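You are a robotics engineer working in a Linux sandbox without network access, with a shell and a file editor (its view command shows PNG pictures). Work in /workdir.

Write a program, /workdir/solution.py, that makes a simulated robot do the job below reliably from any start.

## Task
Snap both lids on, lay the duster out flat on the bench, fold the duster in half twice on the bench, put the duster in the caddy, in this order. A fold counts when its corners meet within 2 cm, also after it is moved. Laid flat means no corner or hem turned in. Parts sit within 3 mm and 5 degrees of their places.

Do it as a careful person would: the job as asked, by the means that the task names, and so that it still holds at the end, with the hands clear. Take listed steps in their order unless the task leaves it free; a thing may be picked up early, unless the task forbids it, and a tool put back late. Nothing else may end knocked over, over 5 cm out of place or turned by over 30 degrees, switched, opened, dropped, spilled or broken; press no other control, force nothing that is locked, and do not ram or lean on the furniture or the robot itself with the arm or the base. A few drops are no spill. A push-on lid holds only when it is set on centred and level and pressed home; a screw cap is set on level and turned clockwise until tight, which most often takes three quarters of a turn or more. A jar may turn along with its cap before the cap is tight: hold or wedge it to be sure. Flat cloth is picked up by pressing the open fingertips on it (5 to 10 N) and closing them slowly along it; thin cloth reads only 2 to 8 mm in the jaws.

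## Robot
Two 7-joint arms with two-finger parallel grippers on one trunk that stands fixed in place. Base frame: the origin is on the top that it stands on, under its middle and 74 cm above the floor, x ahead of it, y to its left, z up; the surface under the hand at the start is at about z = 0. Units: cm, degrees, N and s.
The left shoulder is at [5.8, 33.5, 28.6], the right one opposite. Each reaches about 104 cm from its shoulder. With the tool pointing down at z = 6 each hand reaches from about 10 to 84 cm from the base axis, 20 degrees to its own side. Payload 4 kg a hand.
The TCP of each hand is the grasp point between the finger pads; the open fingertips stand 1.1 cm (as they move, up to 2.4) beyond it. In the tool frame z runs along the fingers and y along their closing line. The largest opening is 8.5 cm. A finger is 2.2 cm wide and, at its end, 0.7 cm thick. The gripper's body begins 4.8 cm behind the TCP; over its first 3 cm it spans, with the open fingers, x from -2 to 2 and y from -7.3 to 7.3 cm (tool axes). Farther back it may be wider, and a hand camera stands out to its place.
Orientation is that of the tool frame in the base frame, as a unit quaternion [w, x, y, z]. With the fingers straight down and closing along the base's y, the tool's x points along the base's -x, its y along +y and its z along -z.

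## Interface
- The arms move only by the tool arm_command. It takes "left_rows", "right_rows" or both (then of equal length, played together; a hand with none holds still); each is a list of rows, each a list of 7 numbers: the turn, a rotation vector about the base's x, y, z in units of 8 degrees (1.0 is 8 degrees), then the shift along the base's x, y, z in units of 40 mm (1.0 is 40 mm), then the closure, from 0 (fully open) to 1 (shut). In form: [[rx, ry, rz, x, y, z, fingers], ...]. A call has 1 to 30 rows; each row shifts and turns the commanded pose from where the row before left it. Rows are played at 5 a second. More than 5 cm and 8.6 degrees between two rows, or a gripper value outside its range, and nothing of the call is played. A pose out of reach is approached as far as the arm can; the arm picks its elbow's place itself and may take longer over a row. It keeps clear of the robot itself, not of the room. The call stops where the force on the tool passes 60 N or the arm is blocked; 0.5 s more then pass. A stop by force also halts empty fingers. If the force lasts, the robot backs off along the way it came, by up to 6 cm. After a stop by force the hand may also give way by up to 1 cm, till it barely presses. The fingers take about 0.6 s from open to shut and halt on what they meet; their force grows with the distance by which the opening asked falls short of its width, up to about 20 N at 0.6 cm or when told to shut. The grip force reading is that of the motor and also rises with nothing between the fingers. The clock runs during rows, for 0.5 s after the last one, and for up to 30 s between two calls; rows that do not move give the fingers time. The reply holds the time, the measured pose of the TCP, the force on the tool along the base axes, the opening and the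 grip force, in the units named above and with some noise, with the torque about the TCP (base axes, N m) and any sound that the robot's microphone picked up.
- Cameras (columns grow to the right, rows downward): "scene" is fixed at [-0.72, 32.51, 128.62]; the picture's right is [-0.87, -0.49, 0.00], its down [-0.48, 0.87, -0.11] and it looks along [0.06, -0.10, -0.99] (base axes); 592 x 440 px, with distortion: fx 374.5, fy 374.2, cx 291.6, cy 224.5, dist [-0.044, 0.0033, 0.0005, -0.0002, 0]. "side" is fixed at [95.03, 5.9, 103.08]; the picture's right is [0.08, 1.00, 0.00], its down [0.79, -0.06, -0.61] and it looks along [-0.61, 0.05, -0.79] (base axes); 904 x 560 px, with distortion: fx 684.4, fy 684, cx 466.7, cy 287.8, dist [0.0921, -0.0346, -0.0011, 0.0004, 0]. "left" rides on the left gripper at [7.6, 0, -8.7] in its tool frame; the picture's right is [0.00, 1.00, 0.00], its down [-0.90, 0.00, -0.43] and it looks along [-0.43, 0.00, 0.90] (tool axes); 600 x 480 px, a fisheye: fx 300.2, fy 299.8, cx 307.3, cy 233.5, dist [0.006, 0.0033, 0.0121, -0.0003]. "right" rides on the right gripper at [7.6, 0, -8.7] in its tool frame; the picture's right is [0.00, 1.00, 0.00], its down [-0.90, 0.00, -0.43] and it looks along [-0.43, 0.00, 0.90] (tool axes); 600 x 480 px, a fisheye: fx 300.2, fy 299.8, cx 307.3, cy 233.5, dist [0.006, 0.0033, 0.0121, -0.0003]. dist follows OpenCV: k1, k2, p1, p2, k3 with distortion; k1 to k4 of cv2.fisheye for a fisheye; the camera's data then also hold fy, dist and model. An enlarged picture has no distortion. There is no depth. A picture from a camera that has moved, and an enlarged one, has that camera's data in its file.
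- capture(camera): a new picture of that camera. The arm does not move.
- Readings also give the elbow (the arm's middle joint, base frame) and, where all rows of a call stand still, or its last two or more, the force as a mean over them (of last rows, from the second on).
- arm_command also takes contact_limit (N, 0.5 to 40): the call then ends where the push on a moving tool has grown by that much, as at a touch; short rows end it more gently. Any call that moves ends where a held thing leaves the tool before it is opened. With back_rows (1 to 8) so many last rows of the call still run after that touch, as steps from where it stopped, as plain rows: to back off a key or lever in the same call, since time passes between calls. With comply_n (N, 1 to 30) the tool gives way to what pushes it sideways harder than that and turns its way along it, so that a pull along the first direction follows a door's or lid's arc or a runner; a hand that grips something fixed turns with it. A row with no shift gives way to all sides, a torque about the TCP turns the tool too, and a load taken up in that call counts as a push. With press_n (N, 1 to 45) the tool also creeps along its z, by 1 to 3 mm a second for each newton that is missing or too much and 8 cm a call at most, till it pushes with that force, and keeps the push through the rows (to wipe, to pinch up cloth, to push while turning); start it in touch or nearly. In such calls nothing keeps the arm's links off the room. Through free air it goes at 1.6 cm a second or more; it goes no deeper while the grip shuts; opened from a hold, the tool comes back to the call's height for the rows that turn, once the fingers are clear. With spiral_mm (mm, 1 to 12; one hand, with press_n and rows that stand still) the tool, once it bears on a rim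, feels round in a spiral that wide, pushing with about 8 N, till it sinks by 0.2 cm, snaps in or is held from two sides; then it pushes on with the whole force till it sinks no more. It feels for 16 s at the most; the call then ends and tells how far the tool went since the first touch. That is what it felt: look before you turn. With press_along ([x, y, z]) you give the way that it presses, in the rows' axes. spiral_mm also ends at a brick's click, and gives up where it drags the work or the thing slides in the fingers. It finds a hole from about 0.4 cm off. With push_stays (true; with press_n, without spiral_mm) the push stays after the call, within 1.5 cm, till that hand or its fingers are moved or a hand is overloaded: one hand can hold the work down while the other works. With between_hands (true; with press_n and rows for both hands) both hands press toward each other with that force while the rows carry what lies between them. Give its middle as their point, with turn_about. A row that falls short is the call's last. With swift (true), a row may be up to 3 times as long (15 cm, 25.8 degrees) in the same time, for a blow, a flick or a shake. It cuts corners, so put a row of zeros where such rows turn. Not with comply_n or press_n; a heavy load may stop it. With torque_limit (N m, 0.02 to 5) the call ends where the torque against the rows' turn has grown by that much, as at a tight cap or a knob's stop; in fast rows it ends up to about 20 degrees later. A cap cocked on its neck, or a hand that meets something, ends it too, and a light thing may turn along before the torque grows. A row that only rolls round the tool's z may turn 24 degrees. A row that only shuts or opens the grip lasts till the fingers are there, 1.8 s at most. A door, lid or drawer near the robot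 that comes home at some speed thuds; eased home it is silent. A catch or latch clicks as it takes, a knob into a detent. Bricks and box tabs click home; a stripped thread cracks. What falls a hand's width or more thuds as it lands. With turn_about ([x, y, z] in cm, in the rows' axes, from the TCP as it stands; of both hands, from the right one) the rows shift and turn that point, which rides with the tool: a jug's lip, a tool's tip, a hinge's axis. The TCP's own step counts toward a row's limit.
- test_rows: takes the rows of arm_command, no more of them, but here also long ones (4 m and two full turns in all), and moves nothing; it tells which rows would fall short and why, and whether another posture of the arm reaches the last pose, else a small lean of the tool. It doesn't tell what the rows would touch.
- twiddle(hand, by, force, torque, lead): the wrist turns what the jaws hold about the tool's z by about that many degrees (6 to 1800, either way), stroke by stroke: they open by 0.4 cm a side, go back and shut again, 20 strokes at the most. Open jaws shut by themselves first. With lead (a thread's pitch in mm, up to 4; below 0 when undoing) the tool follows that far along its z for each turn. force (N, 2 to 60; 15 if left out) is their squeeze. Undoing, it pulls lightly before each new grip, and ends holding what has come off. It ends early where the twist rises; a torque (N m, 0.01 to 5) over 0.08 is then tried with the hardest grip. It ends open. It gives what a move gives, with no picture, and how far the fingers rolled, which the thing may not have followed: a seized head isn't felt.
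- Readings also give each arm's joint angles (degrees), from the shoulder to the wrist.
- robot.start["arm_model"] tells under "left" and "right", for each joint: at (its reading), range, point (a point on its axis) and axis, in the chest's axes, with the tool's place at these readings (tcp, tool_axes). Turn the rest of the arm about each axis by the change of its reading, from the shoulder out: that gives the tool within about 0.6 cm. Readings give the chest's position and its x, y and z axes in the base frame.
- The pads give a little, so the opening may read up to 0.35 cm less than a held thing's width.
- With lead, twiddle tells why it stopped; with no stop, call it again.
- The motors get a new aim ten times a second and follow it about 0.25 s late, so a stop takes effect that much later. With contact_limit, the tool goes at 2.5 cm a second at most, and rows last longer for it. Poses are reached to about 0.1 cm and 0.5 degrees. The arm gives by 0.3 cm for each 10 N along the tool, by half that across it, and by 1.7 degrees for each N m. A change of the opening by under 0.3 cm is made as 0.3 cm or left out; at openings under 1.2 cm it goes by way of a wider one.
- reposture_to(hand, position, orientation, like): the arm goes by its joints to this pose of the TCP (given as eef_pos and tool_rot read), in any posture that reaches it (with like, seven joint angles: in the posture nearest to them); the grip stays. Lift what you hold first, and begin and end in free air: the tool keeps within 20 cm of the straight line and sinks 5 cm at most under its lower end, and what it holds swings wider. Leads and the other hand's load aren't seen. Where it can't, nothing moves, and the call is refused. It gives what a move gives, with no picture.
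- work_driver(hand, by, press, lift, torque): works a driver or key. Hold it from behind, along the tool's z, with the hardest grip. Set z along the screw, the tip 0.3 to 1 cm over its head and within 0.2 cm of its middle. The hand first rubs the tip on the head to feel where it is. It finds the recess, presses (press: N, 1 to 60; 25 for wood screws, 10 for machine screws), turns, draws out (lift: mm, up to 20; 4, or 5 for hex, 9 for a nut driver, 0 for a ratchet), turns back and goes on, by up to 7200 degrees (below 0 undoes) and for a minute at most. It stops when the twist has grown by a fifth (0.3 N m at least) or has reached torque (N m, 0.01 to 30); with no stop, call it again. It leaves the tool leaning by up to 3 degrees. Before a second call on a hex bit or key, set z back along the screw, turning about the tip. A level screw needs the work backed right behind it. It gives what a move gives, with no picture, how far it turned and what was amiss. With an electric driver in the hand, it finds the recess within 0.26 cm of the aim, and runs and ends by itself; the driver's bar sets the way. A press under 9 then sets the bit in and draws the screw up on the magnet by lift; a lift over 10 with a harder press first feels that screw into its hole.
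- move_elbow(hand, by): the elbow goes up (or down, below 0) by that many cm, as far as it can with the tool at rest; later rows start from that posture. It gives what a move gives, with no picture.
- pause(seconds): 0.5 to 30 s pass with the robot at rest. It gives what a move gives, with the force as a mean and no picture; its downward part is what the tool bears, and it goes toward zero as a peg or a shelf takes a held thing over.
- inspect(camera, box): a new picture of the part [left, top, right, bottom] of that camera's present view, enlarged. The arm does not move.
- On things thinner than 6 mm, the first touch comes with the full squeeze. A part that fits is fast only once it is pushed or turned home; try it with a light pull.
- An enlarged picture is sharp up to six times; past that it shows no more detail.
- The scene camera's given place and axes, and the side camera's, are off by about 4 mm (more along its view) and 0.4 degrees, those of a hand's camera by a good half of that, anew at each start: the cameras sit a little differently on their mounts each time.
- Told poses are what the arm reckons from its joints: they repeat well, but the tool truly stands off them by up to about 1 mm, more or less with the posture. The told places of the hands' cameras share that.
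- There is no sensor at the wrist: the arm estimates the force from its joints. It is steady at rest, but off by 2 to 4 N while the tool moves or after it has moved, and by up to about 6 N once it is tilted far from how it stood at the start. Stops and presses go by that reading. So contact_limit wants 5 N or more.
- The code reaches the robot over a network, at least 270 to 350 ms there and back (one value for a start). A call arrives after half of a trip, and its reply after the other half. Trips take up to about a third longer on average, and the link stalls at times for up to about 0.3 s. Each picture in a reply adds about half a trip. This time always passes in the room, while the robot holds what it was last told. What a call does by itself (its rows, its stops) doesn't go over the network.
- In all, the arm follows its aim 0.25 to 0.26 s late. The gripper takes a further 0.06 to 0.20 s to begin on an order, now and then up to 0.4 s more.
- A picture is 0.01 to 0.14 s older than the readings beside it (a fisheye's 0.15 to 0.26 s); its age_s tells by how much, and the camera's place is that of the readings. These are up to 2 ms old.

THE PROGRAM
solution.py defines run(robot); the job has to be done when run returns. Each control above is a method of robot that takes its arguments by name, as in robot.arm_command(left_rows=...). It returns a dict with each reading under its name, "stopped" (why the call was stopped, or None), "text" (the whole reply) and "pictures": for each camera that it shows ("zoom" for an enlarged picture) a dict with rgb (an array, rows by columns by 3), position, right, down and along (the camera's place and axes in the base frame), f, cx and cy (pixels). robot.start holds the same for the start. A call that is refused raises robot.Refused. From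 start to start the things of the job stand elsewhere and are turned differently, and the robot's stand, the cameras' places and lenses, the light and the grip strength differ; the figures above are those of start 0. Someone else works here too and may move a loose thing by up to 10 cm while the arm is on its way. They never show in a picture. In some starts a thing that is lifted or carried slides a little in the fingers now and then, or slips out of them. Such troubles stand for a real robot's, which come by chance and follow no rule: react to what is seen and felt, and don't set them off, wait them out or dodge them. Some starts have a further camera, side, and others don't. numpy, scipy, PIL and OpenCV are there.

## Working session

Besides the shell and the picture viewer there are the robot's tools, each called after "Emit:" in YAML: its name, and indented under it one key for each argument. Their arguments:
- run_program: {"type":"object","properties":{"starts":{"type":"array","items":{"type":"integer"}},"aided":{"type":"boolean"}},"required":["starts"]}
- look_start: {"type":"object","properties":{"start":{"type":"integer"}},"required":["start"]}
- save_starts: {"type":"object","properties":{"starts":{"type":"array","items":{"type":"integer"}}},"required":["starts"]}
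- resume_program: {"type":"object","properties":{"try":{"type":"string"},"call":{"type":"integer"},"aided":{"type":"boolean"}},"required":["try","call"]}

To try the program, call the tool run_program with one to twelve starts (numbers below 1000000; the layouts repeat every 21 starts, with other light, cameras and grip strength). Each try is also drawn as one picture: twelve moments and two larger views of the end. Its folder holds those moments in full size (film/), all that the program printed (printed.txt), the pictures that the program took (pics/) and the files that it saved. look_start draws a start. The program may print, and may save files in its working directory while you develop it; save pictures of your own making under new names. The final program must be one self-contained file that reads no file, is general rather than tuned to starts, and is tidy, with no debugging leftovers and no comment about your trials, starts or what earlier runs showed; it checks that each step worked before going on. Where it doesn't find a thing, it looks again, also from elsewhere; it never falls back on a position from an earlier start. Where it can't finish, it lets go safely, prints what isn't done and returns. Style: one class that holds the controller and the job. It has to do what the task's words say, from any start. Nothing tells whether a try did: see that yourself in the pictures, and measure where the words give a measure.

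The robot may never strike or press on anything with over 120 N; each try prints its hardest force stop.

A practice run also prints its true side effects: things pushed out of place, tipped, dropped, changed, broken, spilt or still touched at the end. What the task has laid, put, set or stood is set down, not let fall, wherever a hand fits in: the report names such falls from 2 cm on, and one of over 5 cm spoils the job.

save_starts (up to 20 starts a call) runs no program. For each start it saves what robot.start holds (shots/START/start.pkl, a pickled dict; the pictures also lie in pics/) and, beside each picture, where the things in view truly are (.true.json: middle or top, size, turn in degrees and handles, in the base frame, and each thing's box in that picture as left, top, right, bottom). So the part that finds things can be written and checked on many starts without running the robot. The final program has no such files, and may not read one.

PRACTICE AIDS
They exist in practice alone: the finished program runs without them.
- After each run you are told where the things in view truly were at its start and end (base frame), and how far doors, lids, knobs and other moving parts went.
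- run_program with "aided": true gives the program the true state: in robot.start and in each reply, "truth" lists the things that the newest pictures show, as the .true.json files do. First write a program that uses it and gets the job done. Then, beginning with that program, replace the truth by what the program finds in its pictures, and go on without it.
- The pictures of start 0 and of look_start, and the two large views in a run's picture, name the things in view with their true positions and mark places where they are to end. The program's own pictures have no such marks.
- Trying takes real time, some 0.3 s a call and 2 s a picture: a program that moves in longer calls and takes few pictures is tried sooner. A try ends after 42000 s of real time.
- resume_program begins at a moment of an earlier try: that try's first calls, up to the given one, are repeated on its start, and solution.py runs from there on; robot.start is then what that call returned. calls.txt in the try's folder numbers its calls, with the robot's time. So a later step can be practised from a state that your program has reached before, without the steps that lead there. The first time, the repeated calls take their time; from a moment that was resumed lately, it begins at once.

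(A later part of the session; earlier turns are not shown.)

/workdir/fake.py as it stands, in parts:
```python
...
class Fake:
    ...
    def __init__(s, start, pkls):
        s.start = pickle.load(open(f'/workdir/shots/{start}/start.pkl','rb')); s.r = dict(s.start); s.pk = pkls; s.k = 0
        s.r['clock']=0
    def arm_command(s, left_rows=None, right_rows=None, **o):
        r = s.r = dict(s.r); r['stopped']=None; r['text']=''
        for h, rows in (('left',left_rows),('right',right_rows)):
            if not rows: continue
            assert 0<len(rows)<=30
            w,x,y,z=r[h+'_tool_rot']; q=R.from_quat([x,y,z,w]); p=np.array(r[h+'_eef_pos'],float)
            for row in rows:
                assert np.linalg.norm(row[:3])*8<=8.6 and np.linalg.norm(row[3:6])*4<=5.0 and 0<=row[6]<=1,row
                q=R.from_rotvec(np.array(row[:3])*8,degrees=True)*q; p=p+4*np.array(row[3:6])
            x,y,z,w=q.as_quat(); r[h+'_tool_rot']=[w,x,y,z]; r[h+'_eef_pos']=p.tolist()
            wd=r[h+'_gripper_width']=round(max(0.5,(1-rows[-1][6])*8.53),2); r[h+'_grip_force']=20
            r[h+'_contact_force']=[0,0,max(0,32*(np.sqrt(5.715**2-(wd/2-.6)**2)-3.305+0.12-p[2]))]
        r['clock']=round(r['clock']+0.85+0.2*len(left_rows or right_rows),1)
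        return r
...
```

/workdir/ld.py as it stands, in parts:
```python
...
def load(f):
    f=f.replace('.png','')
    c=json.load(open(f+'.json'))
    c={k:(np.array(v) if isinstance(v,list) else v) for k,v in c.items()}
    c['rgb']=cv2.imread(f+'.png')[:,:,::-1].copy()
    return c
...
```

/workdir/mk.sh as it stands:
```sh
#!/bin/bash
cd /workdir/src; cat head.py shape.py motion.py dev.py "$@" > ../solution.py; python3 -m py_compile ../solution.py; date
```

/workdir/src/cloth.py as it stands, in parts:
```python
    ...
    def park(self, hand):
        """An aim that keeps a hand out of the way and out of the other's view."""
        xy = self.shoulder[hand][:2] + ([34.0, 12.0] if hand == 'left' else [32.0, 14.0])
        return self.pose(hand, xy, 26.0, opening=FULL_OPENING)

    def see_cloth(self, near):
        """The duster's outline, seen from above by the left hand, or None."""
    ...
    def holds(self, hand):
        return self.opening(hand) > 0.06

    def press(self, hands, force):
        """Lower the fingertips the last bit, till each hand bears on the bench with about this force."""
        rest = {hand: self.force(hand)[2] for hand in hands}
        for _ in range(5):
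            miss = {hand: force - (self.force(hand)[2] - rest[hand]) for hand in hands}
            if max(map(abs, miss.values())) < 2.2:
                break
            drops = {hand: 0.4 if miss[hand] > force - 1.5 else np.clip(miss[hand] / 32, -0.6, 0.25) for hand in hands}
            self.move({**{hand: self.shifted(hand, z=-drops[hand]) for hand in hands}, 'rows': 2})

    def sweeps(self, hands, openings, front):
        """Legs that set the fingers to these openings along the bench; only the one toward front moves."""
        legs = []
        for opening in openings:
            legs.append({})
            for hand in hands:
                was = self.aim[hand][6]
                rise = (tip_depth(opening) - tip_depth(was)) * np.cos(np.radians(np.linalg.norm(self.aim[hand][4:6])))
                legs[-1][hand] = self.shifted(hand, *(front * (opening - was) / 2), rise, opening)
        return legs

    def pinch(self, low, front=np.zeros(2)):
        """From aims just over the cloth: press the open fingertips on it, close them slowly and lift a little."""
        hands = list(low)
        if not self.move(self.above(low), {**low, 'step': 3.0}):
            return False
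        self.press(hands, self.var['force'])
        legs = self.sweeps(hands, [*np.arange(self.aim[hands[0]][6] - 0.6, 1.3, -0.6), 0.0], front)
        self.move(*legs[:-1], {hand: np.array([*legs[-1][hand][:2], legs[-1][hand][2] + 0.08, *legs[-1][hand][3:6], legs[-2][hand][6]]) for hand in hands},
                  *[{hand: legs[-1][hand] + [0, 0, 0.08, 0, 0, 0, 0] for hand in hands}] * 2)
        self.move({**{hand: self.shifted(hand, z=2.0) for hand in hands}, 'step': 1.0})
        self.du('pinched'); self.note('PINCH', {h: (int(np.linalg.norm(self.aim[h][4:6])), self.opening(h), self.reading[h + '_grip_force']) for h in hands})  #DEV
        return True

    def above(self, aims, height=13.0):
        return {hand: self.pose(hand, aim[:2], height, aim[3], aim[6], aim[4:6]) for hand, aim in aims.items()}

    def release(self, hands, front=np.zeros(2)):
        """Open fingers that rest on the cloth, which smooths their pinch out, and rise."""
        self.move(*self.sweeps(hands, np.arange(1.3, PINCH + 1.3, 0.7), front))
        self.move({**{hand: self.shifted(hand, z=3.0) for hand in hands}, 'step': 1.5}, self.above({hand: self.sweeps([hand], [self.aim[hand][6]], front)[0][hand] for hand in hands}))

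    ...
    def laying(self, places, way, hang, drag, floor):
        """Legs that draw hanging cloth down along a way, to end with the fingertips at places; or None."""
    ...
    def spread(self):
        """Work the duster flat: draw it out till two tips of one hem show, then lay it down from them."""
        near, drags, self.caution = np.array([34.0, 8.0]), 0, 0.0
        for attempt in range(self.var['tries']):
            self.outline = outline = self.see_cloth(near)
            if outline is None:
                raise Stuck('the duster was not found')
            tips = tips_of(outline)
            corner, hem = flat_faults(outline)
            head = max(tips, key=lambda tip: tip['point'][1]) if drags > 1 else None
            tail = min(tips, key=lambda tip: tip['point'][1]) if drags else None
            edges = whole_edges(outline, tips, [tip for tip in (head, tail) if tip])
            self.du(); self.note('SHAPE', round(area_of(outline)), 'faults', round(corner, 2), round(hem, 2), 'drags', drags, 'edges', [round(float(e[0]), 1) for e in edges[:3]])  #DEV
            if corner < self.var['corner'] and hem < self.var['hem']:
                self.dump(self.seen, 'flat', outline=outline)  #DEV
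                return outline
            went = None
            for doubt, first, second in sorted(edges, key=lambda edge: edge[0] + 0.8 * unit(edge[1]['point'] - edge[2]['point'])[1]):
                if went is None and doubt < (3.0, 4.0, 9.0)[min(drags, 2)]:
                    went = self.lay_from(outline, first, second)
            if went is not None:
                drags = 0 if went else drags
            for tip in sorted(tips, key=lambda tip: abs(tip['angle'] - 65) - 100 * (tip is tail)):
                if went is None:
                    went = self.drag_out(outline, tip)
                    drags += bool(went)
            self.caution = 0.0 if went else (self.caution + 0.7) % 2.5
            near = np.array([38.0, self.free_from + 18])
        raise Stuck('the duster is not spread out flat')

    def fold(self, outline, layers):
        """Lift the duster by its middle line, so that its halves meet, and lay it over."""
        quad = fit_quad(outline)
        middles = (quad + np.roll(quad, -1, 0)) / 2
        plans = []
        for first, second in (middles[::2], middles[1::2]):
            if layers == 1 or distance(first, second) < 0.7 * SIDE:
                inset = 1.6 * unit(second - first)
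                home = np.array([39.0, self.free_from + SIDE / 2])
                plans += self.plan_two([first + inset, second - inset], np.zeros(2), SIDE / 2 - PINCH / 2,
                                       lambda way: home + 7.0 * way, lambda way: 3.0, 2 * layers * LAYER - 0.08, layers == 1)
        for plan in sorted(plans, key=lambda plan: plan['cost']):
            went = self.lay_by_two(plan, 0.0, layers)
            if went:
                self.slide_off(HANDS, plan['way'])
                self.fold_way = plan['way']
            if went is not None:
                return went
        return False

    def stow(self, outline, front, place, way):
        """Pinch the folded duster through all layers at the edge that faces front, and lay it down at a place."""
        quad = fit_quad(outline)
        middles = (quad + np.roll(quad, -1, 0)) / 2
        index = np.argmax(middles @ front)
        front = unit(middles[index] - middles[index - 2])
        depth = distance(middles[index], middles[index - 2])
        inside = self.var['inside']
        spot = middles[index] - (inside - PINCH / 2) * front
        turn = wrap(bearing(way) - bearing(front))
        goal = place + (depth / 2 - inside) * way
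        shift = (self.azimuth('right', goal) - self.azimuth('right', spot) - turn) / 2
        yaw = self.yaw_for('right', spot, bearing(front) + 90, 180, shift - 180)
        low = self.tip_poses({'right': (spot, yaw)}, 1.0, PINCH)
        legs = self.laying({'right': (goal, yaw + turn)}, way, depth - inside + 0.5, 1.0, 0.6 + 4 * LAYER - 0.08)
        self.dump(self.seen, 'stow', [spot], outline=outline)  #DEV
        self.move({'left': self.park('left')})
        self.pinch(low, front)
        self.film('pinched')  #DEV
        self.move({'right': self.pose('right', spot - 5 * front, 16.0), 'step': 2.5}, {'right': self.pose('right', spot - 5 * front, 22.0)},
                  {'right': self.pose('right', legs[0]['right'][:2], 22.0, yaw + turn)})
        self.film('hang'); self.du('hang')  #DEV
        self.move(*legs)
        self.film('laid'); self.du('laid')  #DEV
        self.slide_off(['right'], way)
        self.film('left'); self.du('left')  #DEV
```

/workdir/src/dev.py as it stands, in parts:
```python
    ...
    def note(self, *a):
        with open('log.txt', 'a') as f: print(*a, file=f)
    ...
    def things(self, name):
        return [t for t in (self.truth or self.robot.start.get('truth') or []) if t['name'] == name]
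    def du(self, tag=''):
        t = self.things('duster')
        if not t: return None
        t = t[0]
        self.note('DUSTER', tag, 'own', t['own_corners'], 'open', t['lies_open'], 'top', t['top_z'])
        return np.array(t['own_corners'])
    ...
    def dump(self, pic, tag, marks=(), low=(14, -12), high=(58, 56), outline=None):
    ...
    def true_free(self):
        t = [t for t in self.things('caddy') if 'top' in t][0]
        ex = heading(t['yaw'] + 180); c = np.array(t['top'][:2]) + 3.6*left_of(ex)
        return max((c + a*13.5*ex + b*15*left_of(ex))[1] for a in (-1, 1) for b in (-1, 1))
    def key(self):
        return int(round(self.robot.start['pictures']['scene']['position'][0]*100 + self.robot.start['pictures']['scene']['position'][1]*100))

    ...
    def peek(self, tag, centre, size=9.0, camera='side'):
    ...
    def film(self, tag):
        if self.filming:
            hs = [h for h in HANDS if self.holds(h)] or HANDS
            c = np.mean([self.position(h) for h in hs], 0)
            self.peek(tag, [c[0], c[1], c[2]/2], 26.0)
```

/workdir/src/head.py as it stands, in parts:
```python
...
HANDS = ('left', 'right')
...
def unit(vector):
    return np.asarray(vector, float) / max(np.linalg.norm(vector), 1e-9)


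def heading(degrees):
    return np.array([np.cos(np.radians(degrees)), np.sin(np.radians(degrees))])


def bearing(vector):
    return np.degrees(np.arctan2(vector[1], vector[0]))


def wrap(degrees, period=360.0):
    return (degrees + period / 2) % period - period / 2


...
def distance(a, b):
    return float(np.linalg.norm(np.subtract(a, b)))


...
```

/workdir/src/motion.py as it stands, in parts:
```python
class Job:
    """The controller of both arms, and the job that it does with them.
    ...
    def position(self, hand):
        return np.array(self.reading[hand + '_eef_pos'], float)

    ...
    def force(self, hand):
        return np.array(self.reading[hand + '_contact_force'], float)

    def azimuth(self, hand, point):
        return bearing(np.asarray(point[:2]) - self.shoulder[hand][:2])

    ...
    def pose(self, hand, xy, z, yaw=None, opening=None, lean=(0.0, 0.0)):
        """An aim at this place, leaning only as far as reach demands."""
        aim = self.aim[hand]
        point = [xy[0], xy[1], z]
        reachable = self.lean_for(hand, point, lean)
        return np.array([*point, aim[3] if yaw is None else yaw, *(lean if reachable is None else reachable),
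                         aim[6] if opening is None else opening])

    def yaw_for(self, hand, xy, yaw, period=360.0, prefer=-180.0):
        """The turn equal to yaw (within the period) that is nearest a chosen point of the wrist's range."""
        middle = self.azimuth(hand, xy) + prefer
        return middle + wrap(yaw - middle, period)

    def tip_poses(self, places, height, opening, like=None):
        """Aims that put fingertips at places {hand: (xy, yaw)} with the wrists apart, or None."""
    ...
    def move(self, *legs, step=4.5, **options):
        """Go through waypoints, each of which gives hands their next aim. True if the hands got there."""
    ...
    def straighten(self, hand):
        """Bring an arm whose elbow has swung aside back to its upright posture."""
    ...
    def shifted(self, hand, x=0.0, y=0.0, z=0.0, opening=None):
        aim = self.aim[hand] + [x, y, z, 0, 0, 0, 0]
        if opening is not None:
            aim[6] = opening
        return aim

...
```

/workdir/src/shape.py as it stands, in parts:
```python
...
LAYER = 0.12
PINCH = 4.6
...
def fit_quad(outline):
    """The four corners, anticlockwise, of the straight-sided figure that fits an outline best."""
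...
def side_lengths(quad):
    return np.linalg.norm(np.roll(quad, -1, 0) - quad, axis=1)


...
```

View /workdir/v/m.png

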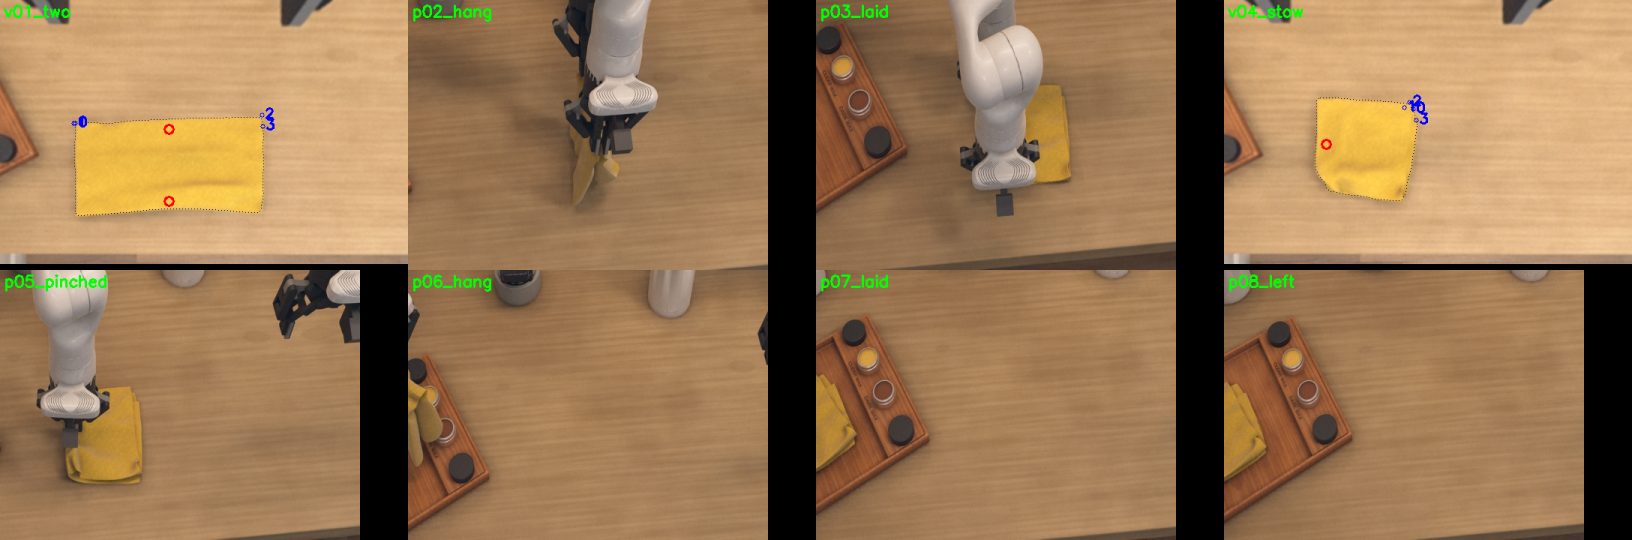

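```bash
cd /workdir && python3 - <<'E'
s=open('src/cloth.py').read()
a=s.index("    def press(");b=s.index("    def sweeps(")
s=s[:a]+'''    def press(self, hands, force):
        """Lower the fingertips the last bit, till each hand bears on the bench with about this force."""
        rest = {hand: self.force(hand)[2] for hand in hands}
        for _ in range(6):
            legs = {}
            for hand in hands:
                miss = force - (self.force(hand)[2] - rest[hand])
                if abs(miss) > 2.0:
                    legs[hand] = self.shifted(hand, z=-(0.4 if miss > force - 1.5 else np.clip(miss / 24, -0.5, 0.35)))
            if not legs:
                break
            self.move(legs)

'''+s[b:]
a=s.index("    def pinch(");b=s.index("    def above(")
s=s[:a]+'''    def pinch(self, low, front=np.zeros(2), lift=True):
        """From aims just over the cloth: press the open fingertips on it, close them slowly and lift a little."""
        hands = list(low)
        if not self.move(self.above(low), {**low, 'step': 3.0}):
            return False
        self.press(hands, self.var['force'])
        legs = self.sweeps(hands, [*np.arange(self.aim[hands[0]][6] - self.var['close'], 1.3, -self.var['close']), 0.0], front)
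        if self.var.get('press_n'):  #DEV
            for leg in legs:  #DEV
                for hand in hands: leg[hand][2] = self.aim[hand][2]  #DEV
            self.move(*legs, legs[-1], legs[-1], press_n=self.var['force'])  #DEV
            for hand in hands: self.aim[hand][2] = self.position(hand)[2] - 0.03*self.var['force']  #DEV
        else:  #DEV
            self.move(*legs, legs[-1], legs[-1])
        if lift:
            self.move({**{hand: self.shifted(hand, z=2.0) for hand in hands}, 'step': 1.0})
        self.du('pinched'); self.note('PINCH', {h: (int(np.linalg.norm(self.aim[h][4:6])), self.opening(h), self.reading[h + '_grip_force']) for h in hands})  #DEV
        return True

'''+s[b:]
a=s.index("    def stow(")
s=s[:a]+'''    def stow(self, outline, corner, place, way):
        """Pinch the folded duster at the corner where its layers end, and lay it down at a place."""
        quad = fit_quad(outline)
        index = np.argmin(np.linalg.norm(quad - corner, axis=1))
        front = unit(quad[index] - quad[index - 2])
        depth = distance(quad[index], quad[index - 2])
        inside = self.var['inside']
        spot = quad[index] - inside * front
        turn = wrap(bearing(way) - bearing(front))
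        goal = place + (depth / 2 - inside) * way
        shift = (self.azimuth('right', goal) - self.azimuth('right', spot) - turn) / 2
        yaw = self.yaw_for('right', spot, bearing(front), 180, shift - 180)
        low = self.tip_poses({'right': (spot, yaw)}, 1.2, PINCH)
        legs = self.laying({'right': (goal, yaw + turn)}, way, depth - inside, 0.0, 0.6 + 4 * LAYER - 0.05)
        if not low or not legs: self.note('NO STOW', spot, goal); return  #DEV
        self.dump(self.seen, 'stow', [spot], outline=outline)  #DEV
        self.move({'left': self.park('left')})
        self.pinch(low)
        self.move({'right': self.pose('right', spot - 6 * front, 18.0), 'step': 2.5}, {'right': self.pose('right', spot - 7 * front, 28.0)},
                  {'right': self.pose('right', legs[0]['right'][:2], 28.0, yaw + turn)})
        self.du('hang')  #DEV
        self.move(*legs)
        self.du('laid')  #DEV
        if self.var['letgo'] == 'reverse':
            self.release(['right'])
        else:
            self.move({'right': self.shifted('right', z=0.5)}, {'right': self.shifted('right', z=0.5, opening=3.0), 'rows': 4})
            self.move(self.above({'right': self.aim['right']}))
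        self.du('left')  #DEV
'''
s=s.replace("""                self.fold_way = plan['way']
""","""                self.fold_way = plan['way']
                self.du('slid')  #DEV
""")
s=s.replace("""            self.du(); self.note('SHAPE'""","""            self.du('look'); self.note('SHAPE'""")
open('src/cloth.py','w').write(s)
s=open('src/dev.py').read()
s=s.replace("[:170])","[:330])")
s=s.replace("""        self.note('DUSTER', tag, 'own', t['own_corners'], 'open', t['lies_open'], 'top', t['top_z'])""","""        c = np.array(t['own_corners']); d = lambda i, j: round(distance(c[i], c[j]), 1)
        self.note('DUSTER', tag, 'own', t['own_corners'], 'open', t['lies_open'], 'top', t['top_z'], 'sides', d(0, 1), d(1, 2), d(2, 3), d(3, 0), 'diag', d(0, 2), d(1, 3))""")
s=s.replace("if self.holds(h)] or HANDS","if self.opening(h) < 7] or HANDS")
open('src/dev.py','w').write(s)
E
cat > src/x7.py <<'E'

    def setup(self):
        self.free_from = max(self.true_free() + 4.0, -4.0)
        self.front_edge = 55.5
        self.rng = r = np.random.default_rng(abs(self.key()))
        self.var = dict(force=7.0, close=0.8, slack=0.6, tries=9, corner=1.2, hem=1.3, inside=float(r.choice([3.2, 4.2])), letgo=str(r.choice(['reverse', 'open'])))
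    def balance(self, low):
        c = np.array(self.things('duster')[0]['own_corners'])[:, :2]; out = {}
        for h in HANDS:
            p = low[h][:2]; near = c[np.argsort(np.linalg.norm(c - p, axis=1))[:2]]
            out[h[0]] = round(float(((near - p) @ heading(low[h][3] + 90)).sum() * np.sign(heading(low[h][3] + 90)[0])), 1)
        return out
    def cycle(self):
        r = self.rng
        v = dict(force=float(r.choice([5, 8, 12])), close=float(r.choice([0.45, 1.0])), press_n=bool(r.choice([0, 0, 1])))
        opening = float(r.choice([3.4, 4.6, 5.8])); inset = float(r.choice([1.5, 2.6]))
        keep = dict(self.var); self.var.update(v)
        c = np.array(self.things('duster')[0]['own_corners'])[:, :2]
        mids = (c + np.roll(c, -1, 0)) / 2
        L, R = mids[np.argmax(mids[:, 1])], mids[np.argmin(mids[:, 1])]
        u = unit(L - R); L, R = L - inset*u, R + inset*u
        low = self.tip_poses({'left': (L, self.yaw_for('left', L, bearing(u), 180)), 'right': (R, self.yaw_for('right', R, bearing(u), 180))}, 0.7, opening)
        if low is None: return
        before = self.balance(low)
        if not self.pinch(low, lift=False): return
        self.note('SYM', v, opening, inset, 'before', before, 'after', self.balance(low), [self.opening(h) for h in HANDS])
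        self.move(*self.sweeps(HANDS, np.arange(1.3, opening + 1.0, 1.0), np.zeros(2)))
        self.move({**{h: self.shifted(h, z=4.0) for h in HANDS}, 'step': 2.0})
        self.du('reversed')
        self.var = keep
    def work(self):
        self.note('VAR', self.var, self.free_from)
        for hand in HANDS: self.straighten(hand)
        try:
            outline = self.spread()
        except Stuck as e:
            self.note('STUCK', e); self.see_cloth([38, 16]); self.du(); self.dump(self.seen, 'end')
            return
        self.note('FLAT at', self.reading['clock'])
        for k in range(2): self.cycle()
        self.var['force'] = float(self.rng.choice([7, 11]))
        self.outline = outline = self.see_cloth([38, self.free_from + 15]); self.du('look')
        for layers in (1, 2):
            ok = self.fold(outline, layers)
            self.note('FOLD', layers, ok, self.var['force'])
            self.outline = outline = self.see_cloth([38, self.free_from + 15])
            self.note('SIDES', side_lengths(fit_quad(outline)).round(1))
            if not ok: self.dump(self.seen, 'end'); return
        corner = np.array(self.things('duster')[0]['own_corners'])[:, :2].mean(0)
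        t = [t for t in self.robot.start['truth'] if t['name'] == 'caddy' and 'top' in t][0]
        place = np.array(t['top'][:2])
        ways = [heading(t['yaw'] + 45 + 90*k) for k in range(4)]
        self.stow(outline, corner, place, max(ways, key=lambda w: w @ unit(place - self.shoulder['right'][:2])))
        self.move({'right': self.pose('right', place, 26.0)})
        self.peek('end', place, 20, 'right')

def run(robot):
    Job(robot).work()
E
./mk.sh cloth.py x7.py; python3 - <<'E'
import re
s=open('/workdir/fake.py').read()
if 'truth' not in s.split('def arm_command')[0]:
    s=s.replace("s.r['clock']=0","s.r['clock']=0\n        import json; t=json.load(open(f'/workdir/shots/{start}/pics/000_scene.true.json')); s.start['truth']=t if isinstance(t,list) else t['things']")
    open('/workdir/fake.py','w').write(s)
E
python3 fake.py 0 runs/010_start0/v05*.pkl runs/010_start0/v05*.pkl runs/010_start0/v09*.pkl runs/013_start0/v04*.pkl; grep -v '^  \.' /tmp/fk/log.txt | grep -v DUSTER | cut -c1-200
```

```text
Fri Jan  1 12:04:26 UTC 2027
VAR {'force': 7.0, 'close': 0.8, 'slack': 0.6, 'tries': 9, 'corner': 1.2, 'hem': 1.3, 'inside': 4.2, 'letgo': 'reverse'} -1.939308675214427
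SHAPE 955 faults 0.89 0.59 drags 0 edges [0.2, 0.2, 0.9]
FLAT at 6.7
PINCH {'left': (0, 0.5, 20), 'right': (0, 0.5, 20)}
SYM {'force': 12.0, 'close': 1.0, 'press_n': False} 3.4 2.6 before {'l': -0.0, 'r': 0.0} after {'l': -0.0, 'r': 0.0} [0.5, 0.5]
PINCH {'left': (0, 0.5, 20), 'right': (0, 0.5, 20)}
SYM {'force': 12.0, 'close': 0.45, 'press_n': False} 4.6 2.6 before {'l': -0.0, 'r': 0.0} after {'l': -0.0, 'r': 0.0} [0.5, 0.5]
PLAN 0 [1. 0.]
PINCH {'left': (0, 0.5, 20), 'right': (0, 0.5, 20)}
FOLD 1 True 11.0
SIDES [31.6 15.  31.3 15.3]
PLAN 31 [-0.  1.]
PINCH {'left': (5, 0.5, 20), 'right': (5, 0.5, 20)}
FOLD 2 True 11.0
SIDES [15.4 15.2 16.7 17.4]
PINCH {'right': (0, 0.5, 20)}
```

```bash
cd /workdir && ls && wc -l src/*.py && cat mk.sh lg.sh && cat src/head.py src/shape.py
```

```text
__pycache__
base.py
e1.py
e2.py
e3.py
fake.py
ld.py
lg.sh
mk.sh
mont.py
pics
runs
shots
solution.py
src
start0
summ.py
t.py
v
vw.py
  333 src/cloth.py
  175 src/cloth_old.py
   66 src/dev.py
  117 src/head.py
  178 src/motion.py
  119 src/shape.py
   54 src/x1.py
   17 src/x2.py
   51 src/x3.py
   19 src/x4.py
   14 src/x5.py
   28 src/x6.py
   58 src/x7.py
 1229 total
#!/bin/bash
cd /workdir/src; cat head.py shape.py motion.py dev.py "$@" > ../solution.py; python3 -m py_compile ../solution.py; date
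#!/bin/bash
# usage: lg.sh N pattern
for d in $(ls -d runs/$1_* | sort -t t -k3 -n); do echo "== $d $(grep '^  \. t=' $d/log.txt | tail -1 | cut -c4-22)"; grep -E "$2" $d/log.txt | sed -e 's/np.float64//g' -e 's/own .* open/open/' | cut -c1-${3:-170}; tail -3 $d/printed.txt | cut -c1-200; done
"""Two-armed job: snap both tin lids on, spread the duster, fold it twice and put it in the caddy.

Units are cm, degrees and N; places are in the robot's base frame.
"""
import itertools

import cv2
import numpy as np
from scipy import ndimage, optimize
from scipy.spatial.transform import Rotation

HANDS = ('left', 'right')
TOOL_DOWN = Rotation.from_matrix(np.diag([-1.0, 1.0, -1.0]))
UPPER_ARM, FOREARM, HAND_LENGTH = 42.1, 31.4, 30.95
SHOULDER_AHEAD, SHOULDER_ASIDE = 6.0, 33.0
WRIST_GAP = 18.0
FULL_OPENING = 8.53
CAMERA_OFFSET = 7.6


class Stuck(Exception):
    """A step of the job could not be finished."""


def unit(vector):
    return np.asarray(vector, float) / max(np.linalg.norm(vector), 1e-9)


def heading(degrees):
    return np.array([np.cos(np.radians(degrees)), np.sin(np.radians(degrees))])


def bearing(vector):
    return np.degrees(np.arctan2(vector[1], vector[0]))


def wrap(degrees, period=360.0):
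    return (degrees + period / 2) % period - period / 2


def left_of(vector):
    return np.array([-vector[1], vector[0]])


def distance(a, b):
    return float(np.linalg.norm(np.subtract(a, b)))


def tip_depth(opening):
    """How far the fingertips stand beyond the TCP at this opening."""
    return np.sqrt(5.715 ** 2 - (opening / 2 - 0.6) ** 2) - 3.305


def tool_rotation(yaw, lean):
    """Fingers down, turned by yaw; lean (degrees, a level vector) tips the wrist that way."""
    tip = Rotation.from_rotvec([-lean[1], lean[0], 0.0], degrees=True)
    return tip * Rotation.from_euler('z', yaw, degrees=True) * TOOL_DOWN


def tip_pose(xy, height, yaw, opening, tilt):
    """The aim that holds the fingertips at a place, tilted only about the line that they close along."""
    way, angle = heading(yaw), np.radians(tilt)
    tcp = xy + way * np.sin(angle) * (tip_depth(opening) - 0.5)
    z = height + tip_depth(opening) * np.cos(angle) + 1.1 * abs(np.sin(angle))
    return np.array([*tcp, z, yaw, *(way * tilt), opening])


def wrist_of(point, lean):
    tilt = np.radians(np.linalg.norm(lean))
    return np.asarray(point, float) + HAND_LENGTH * np.array([*(unit(lean) * np.sin(tilt)), np.cos(tilt)])


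def row_between(aim, goal):
    turn = tool_rotation(goal[3], goal[4:6]) * tool_rotation(aim[3], aim[4:6]).inv()
    row = [*(turn.as_rotvec(degrees=True) / 8), *((goal[:3] - aim[:3]) / 4), np.clip(1 - goal[6] / FULL_OPENING, 0, 1)]
    return [float(value) for value in row]


def project(picture, points):
    """Pixels at which points of the base frame show in a picture."""
    offset = np.asarray(points, float) - picture['position']
    x, y, z = offset @ picture['right'], offset @ picture['down'], offset @ picture['along']
    k = picture.get('dist')
    if picture.get('model') == 'fisheye':
        radius = np.hypot(x, y) + 1e-12
        angle = np.arctan2(radius, z)
        scale = angle * np.polyval([k[3], k[2], k[1], k[0], 1.0], angle ** 2) / radius
        u, v = x * scale, y * scale
    else:
        u, v = x / np.maximum(z, 1e-3), y / np.maximum(z, 1e-3)
        if k is not None:
            r2 = np.minimum(u * u + v * v, 2.0)
            scale = np.polyval([k[4], k[1], k[0], 1.0], r2)
            u, v = (u * scale + 2 * k[2] * u * v + k[3] * (r2 + 2 * u * u),
                    v * scale + k[2] * (r2 + 2 * v * v) + 2 * k[3] * u * v)
    return np.stack([picture['cx'] + picture['f'] * u, picture['cy'] + picture.get('fy', picture['f']) * v], -1)


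def sample(picture, points):
    """Colours of a picture at a grid of points, and which of the points it shows."""
    pixels = project(picture, points).astype(np.float32)
    rows, columns = picture['rgb'].shape[:2]
    shown = (pixels[..., 0] > 1) & (pixels[..., 0] < columns - 2) & (pixels[..., 1] > 1) & (pixels[..., 1] < rows - 2)
    colours = cv2.remap(picture['rgb'].astype(np.float32), pixels[..., 0], pixels[..., 1], cv2.INTER_LINEAR)
    return colours, shown


def yellowness(colours):
    logs = np.log(colours + 4.0)
    return 2 * logs[..., 1] - logs[..., 0] - logs[..., 2]


def top_view(picture, low, high, height, step):
    """The picture redrawn from above on the level plane at this height; rows run along x."""
    x, y = np.meshgrid(np.arange(low[0], high[0], step), np.arange(low[1], high[1], step), indexing='ij')
    return sample(picture, np.stack([x, y, np.full_like(x, height)], -1))


SIDE = 31.0
LAYER = 0.12
PINCH = 4.6
CELL = 0.15
WORK_LOW, WORK_HIGH = np.array([8.0, -30.0]), np.array([60.0, 62.0])


def cloth_mask(picture, height=0.2):
    """The largest yellow patch on the bench as a top-view mask, and whether all of it is in view."""
    colours, shown = top_view(picture, WORK_LOW, WORK_HIGH, height, CELL)
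    colours = cv2.GaussianBlur(colours, (0, 0), 0.7)
    yellow = yellowness(colours)
    lit = shown & (colours[..., 0] > 0.55 * np.median(colours[..., 0][shown]))
    wood = np.percentile(yellow[lit], 40)
    mask = ndimage.binary_opening((yellow > wood + 0.17) & shown & (colours[..., 0] > 35), iterations=1)
    labels, count = ndimage.label(ndimage.binary_closing(mask, iterations=3))
    if count == 0:
        return None, False
    mask = ndimage.binary_fill_holes(labels == 1 + np.argmax(np.bincount(labels.ravel())[1:]))
    if mask.sum() * CELL ** 2 < 50:
        return None, False
    rim = ndimage.binary_dilation(mask, iterations=5) & ~mask
    hidden = ~shown | (colours[..., 0] < 0.3 * np.median(colours[..., 0][mask]))
    return mask, (rim & hidden).sum() < 0.03 * rim.sum()


def outline_of(mask, spacing=0.25):
    """The edge of a mask as evenly spaced points, anticlockwise seen from above."""
    contour = max(cv2.findContours(mask.astype(np.uint8), cv2.RETR_EXTERNAL, cv2.CHAIN_APPROX_NONE)[0], key=len)
    points = ndimage.gaussian_filter1d(contour[:, 0, ::-1] * CELL + WORK_LOW, 1.5, axis=0, mode='wrap')
    if cv2.contourArea(points.astype(np.float32), oriented=True) < 0:
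        points = points[::-1]
    closed = np.vstack([points, points[:1]])
    along = np.r_[0, np.cumsum(np.linalg.norm(np.diff(closed, axis=0), axis=1))]
    marks = np.arange(0, along[-1], spacing)
    return np.stack([np.interp(marks, along, closed[:, axis]) for axis in (0, 1)], -1)


def area_of(outline):
    return cv2.contourArea(outline.astype(np.float32))


def tips_of(outline, reach=14):
    """The outline's convex corners, each with its place, its angle and the way into the cloth."""
    ahead, behind = np.roll(outline, -reach, 0) - outline, np.roll(outline, reach, 0) - outline
    angles = (bearing(behind.T) - bearing(ahead.T)) % 360
    tips = []
    for index in np.flatnonzero((angles == ndimage.minimum_filter1d(angles, 17, mode='wrap')) & (angles < 150)):
        inward = heading(bearing(ahead[index]) + angles[index] / 2)
        tips.append({'index': index, 'point': outline[index], 'angle': angles[index], 'inward': inward})
    return tips


def whole_edges(outline, tips, corners=()):
    """Pairs of tips that may lie on one hem, the likeliest first; corners are tips known to be the cloth's own."""
    pairs = []
    for first, second in itertools.permutations(tips, 2):
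        steps = (second['index'] - first['index']) % len(outline)
        length = distance(first['point'], second['point'])
        if not 0.55 * SIDE < length < 1.25 * SIDE or steps > len(outline) / 2:
            continue
        stretch = np.roll(outline, -first['index'], 0)[:steps] - first['point']
        bow = stretch @ left_of(unit(second['point'] - first['point']))
        doubt = (max(0.0, SIDE - 1.0 - length) / 2.5 + max(0.0, length - SIDE - 0.7) / 1.0
                 + max(0.0, -bow.min() - 0.4) / 0.8 + max(0.0, bow.max() - 1.0) / 2.0)
        for tip in (first, second):
            if any(tip is corner for corner in corners):
                doubt -= 1.0
            else:
                doubt += max(0.0, tip['angle'] - 98) / 15 + max(0.0, 80 - tip['angle']) / 25
        pairs.append((doubt, first, second))
    return sorted(pairs, key=lambda pair: pair[0])


def pinch_spot(outline, point, yaw, caution=0.0):
    """The place nearest to a point of the outline where fingers turned by yaw find enough cloth between them."""
    axes, step = np.array([heading(yaw), heading(yaw + 90)]), 0.1
    patch = np.zeros((241, 241), np.uint8)
    cv2.fillPoly(patch, [np.round((outline - point) @ axes.T / step + 120).astype(np.int32)], 1)
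    cover = cv2.blur(patch.astype(np.float32), (int((2.9 + 2 * caution) / step) | 1, int((PINCH + 1.5 + caution) / step) | 1))
    across, along = (np.indices(patch.shape) - 120) * step
    cost = np.hypot(along, across) + 7.5 * (1 - cover) + 20 * np.maximum(0, 0.6 - cover)
    best = np.unravel_index(np.argmin(cost), cost.shape)
    return point + np.array([along[best], across[best]]) @ axes


def fit_quad(outline):
    """The four corners, anticlockwise, of the straight-sided figure that fits an outline best."""
    quad = cv2.boxPoints(cv2.minAreaRect(outline.astype(np.float32))).astype(float)
    if cv2.contourArea(quad.astype(np.float32), oriented=True) < 0:
        quad = quad[::-1]
    for band in (2.5, 1.0):
        lines = []
        for start, end in zip(quad, np.roll(quad, -1, 0)):
            way = unit(end - start)
            along, off = (outline - start) @ way, (outline - start) @ left_of(way)
            near = (np.abs(off) < band) & (np.abs(along / distance(start, end) - 0.5) < 0.38)
            if near.sum() < 8:
                return quad
            line = cv2.fitLine(outline[near].astype(np.float32), cv2.DIST_HUBER, 0.15, 0.01, 0.01).ravel()
            normal = left_of(line[:2])
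            lines.append([*normal, normal @ line[2:]])
        lines = np.array(lines, float)
        quad = np.array([np.linalg.lstsq(lines[[k - 1, k], :2], lines[[k - 1, k], 2], rcond=None)[0] for k in range(4)])
    return quad


def side_lengths(quad):
    return np.linalg.norm(np.roll(quad, -1, 0) - quad, axis=1)


def flat_faults(outline):
    """How far an outline falls short of the spread square: at its worst corner, and along its hems."""
    quad = fit_quad(outline)
    corner = max(np.linalg.norm(outline - point, axis=1).min() for point in quad)
    dent = max(cv2.pointPolygonTest(quad.astype(np.float32), (float(x), float(y)), True) for x, y in outline)
    return corner, max(dent, np.abs(side_lengths(quad) - SIDE).max())
```

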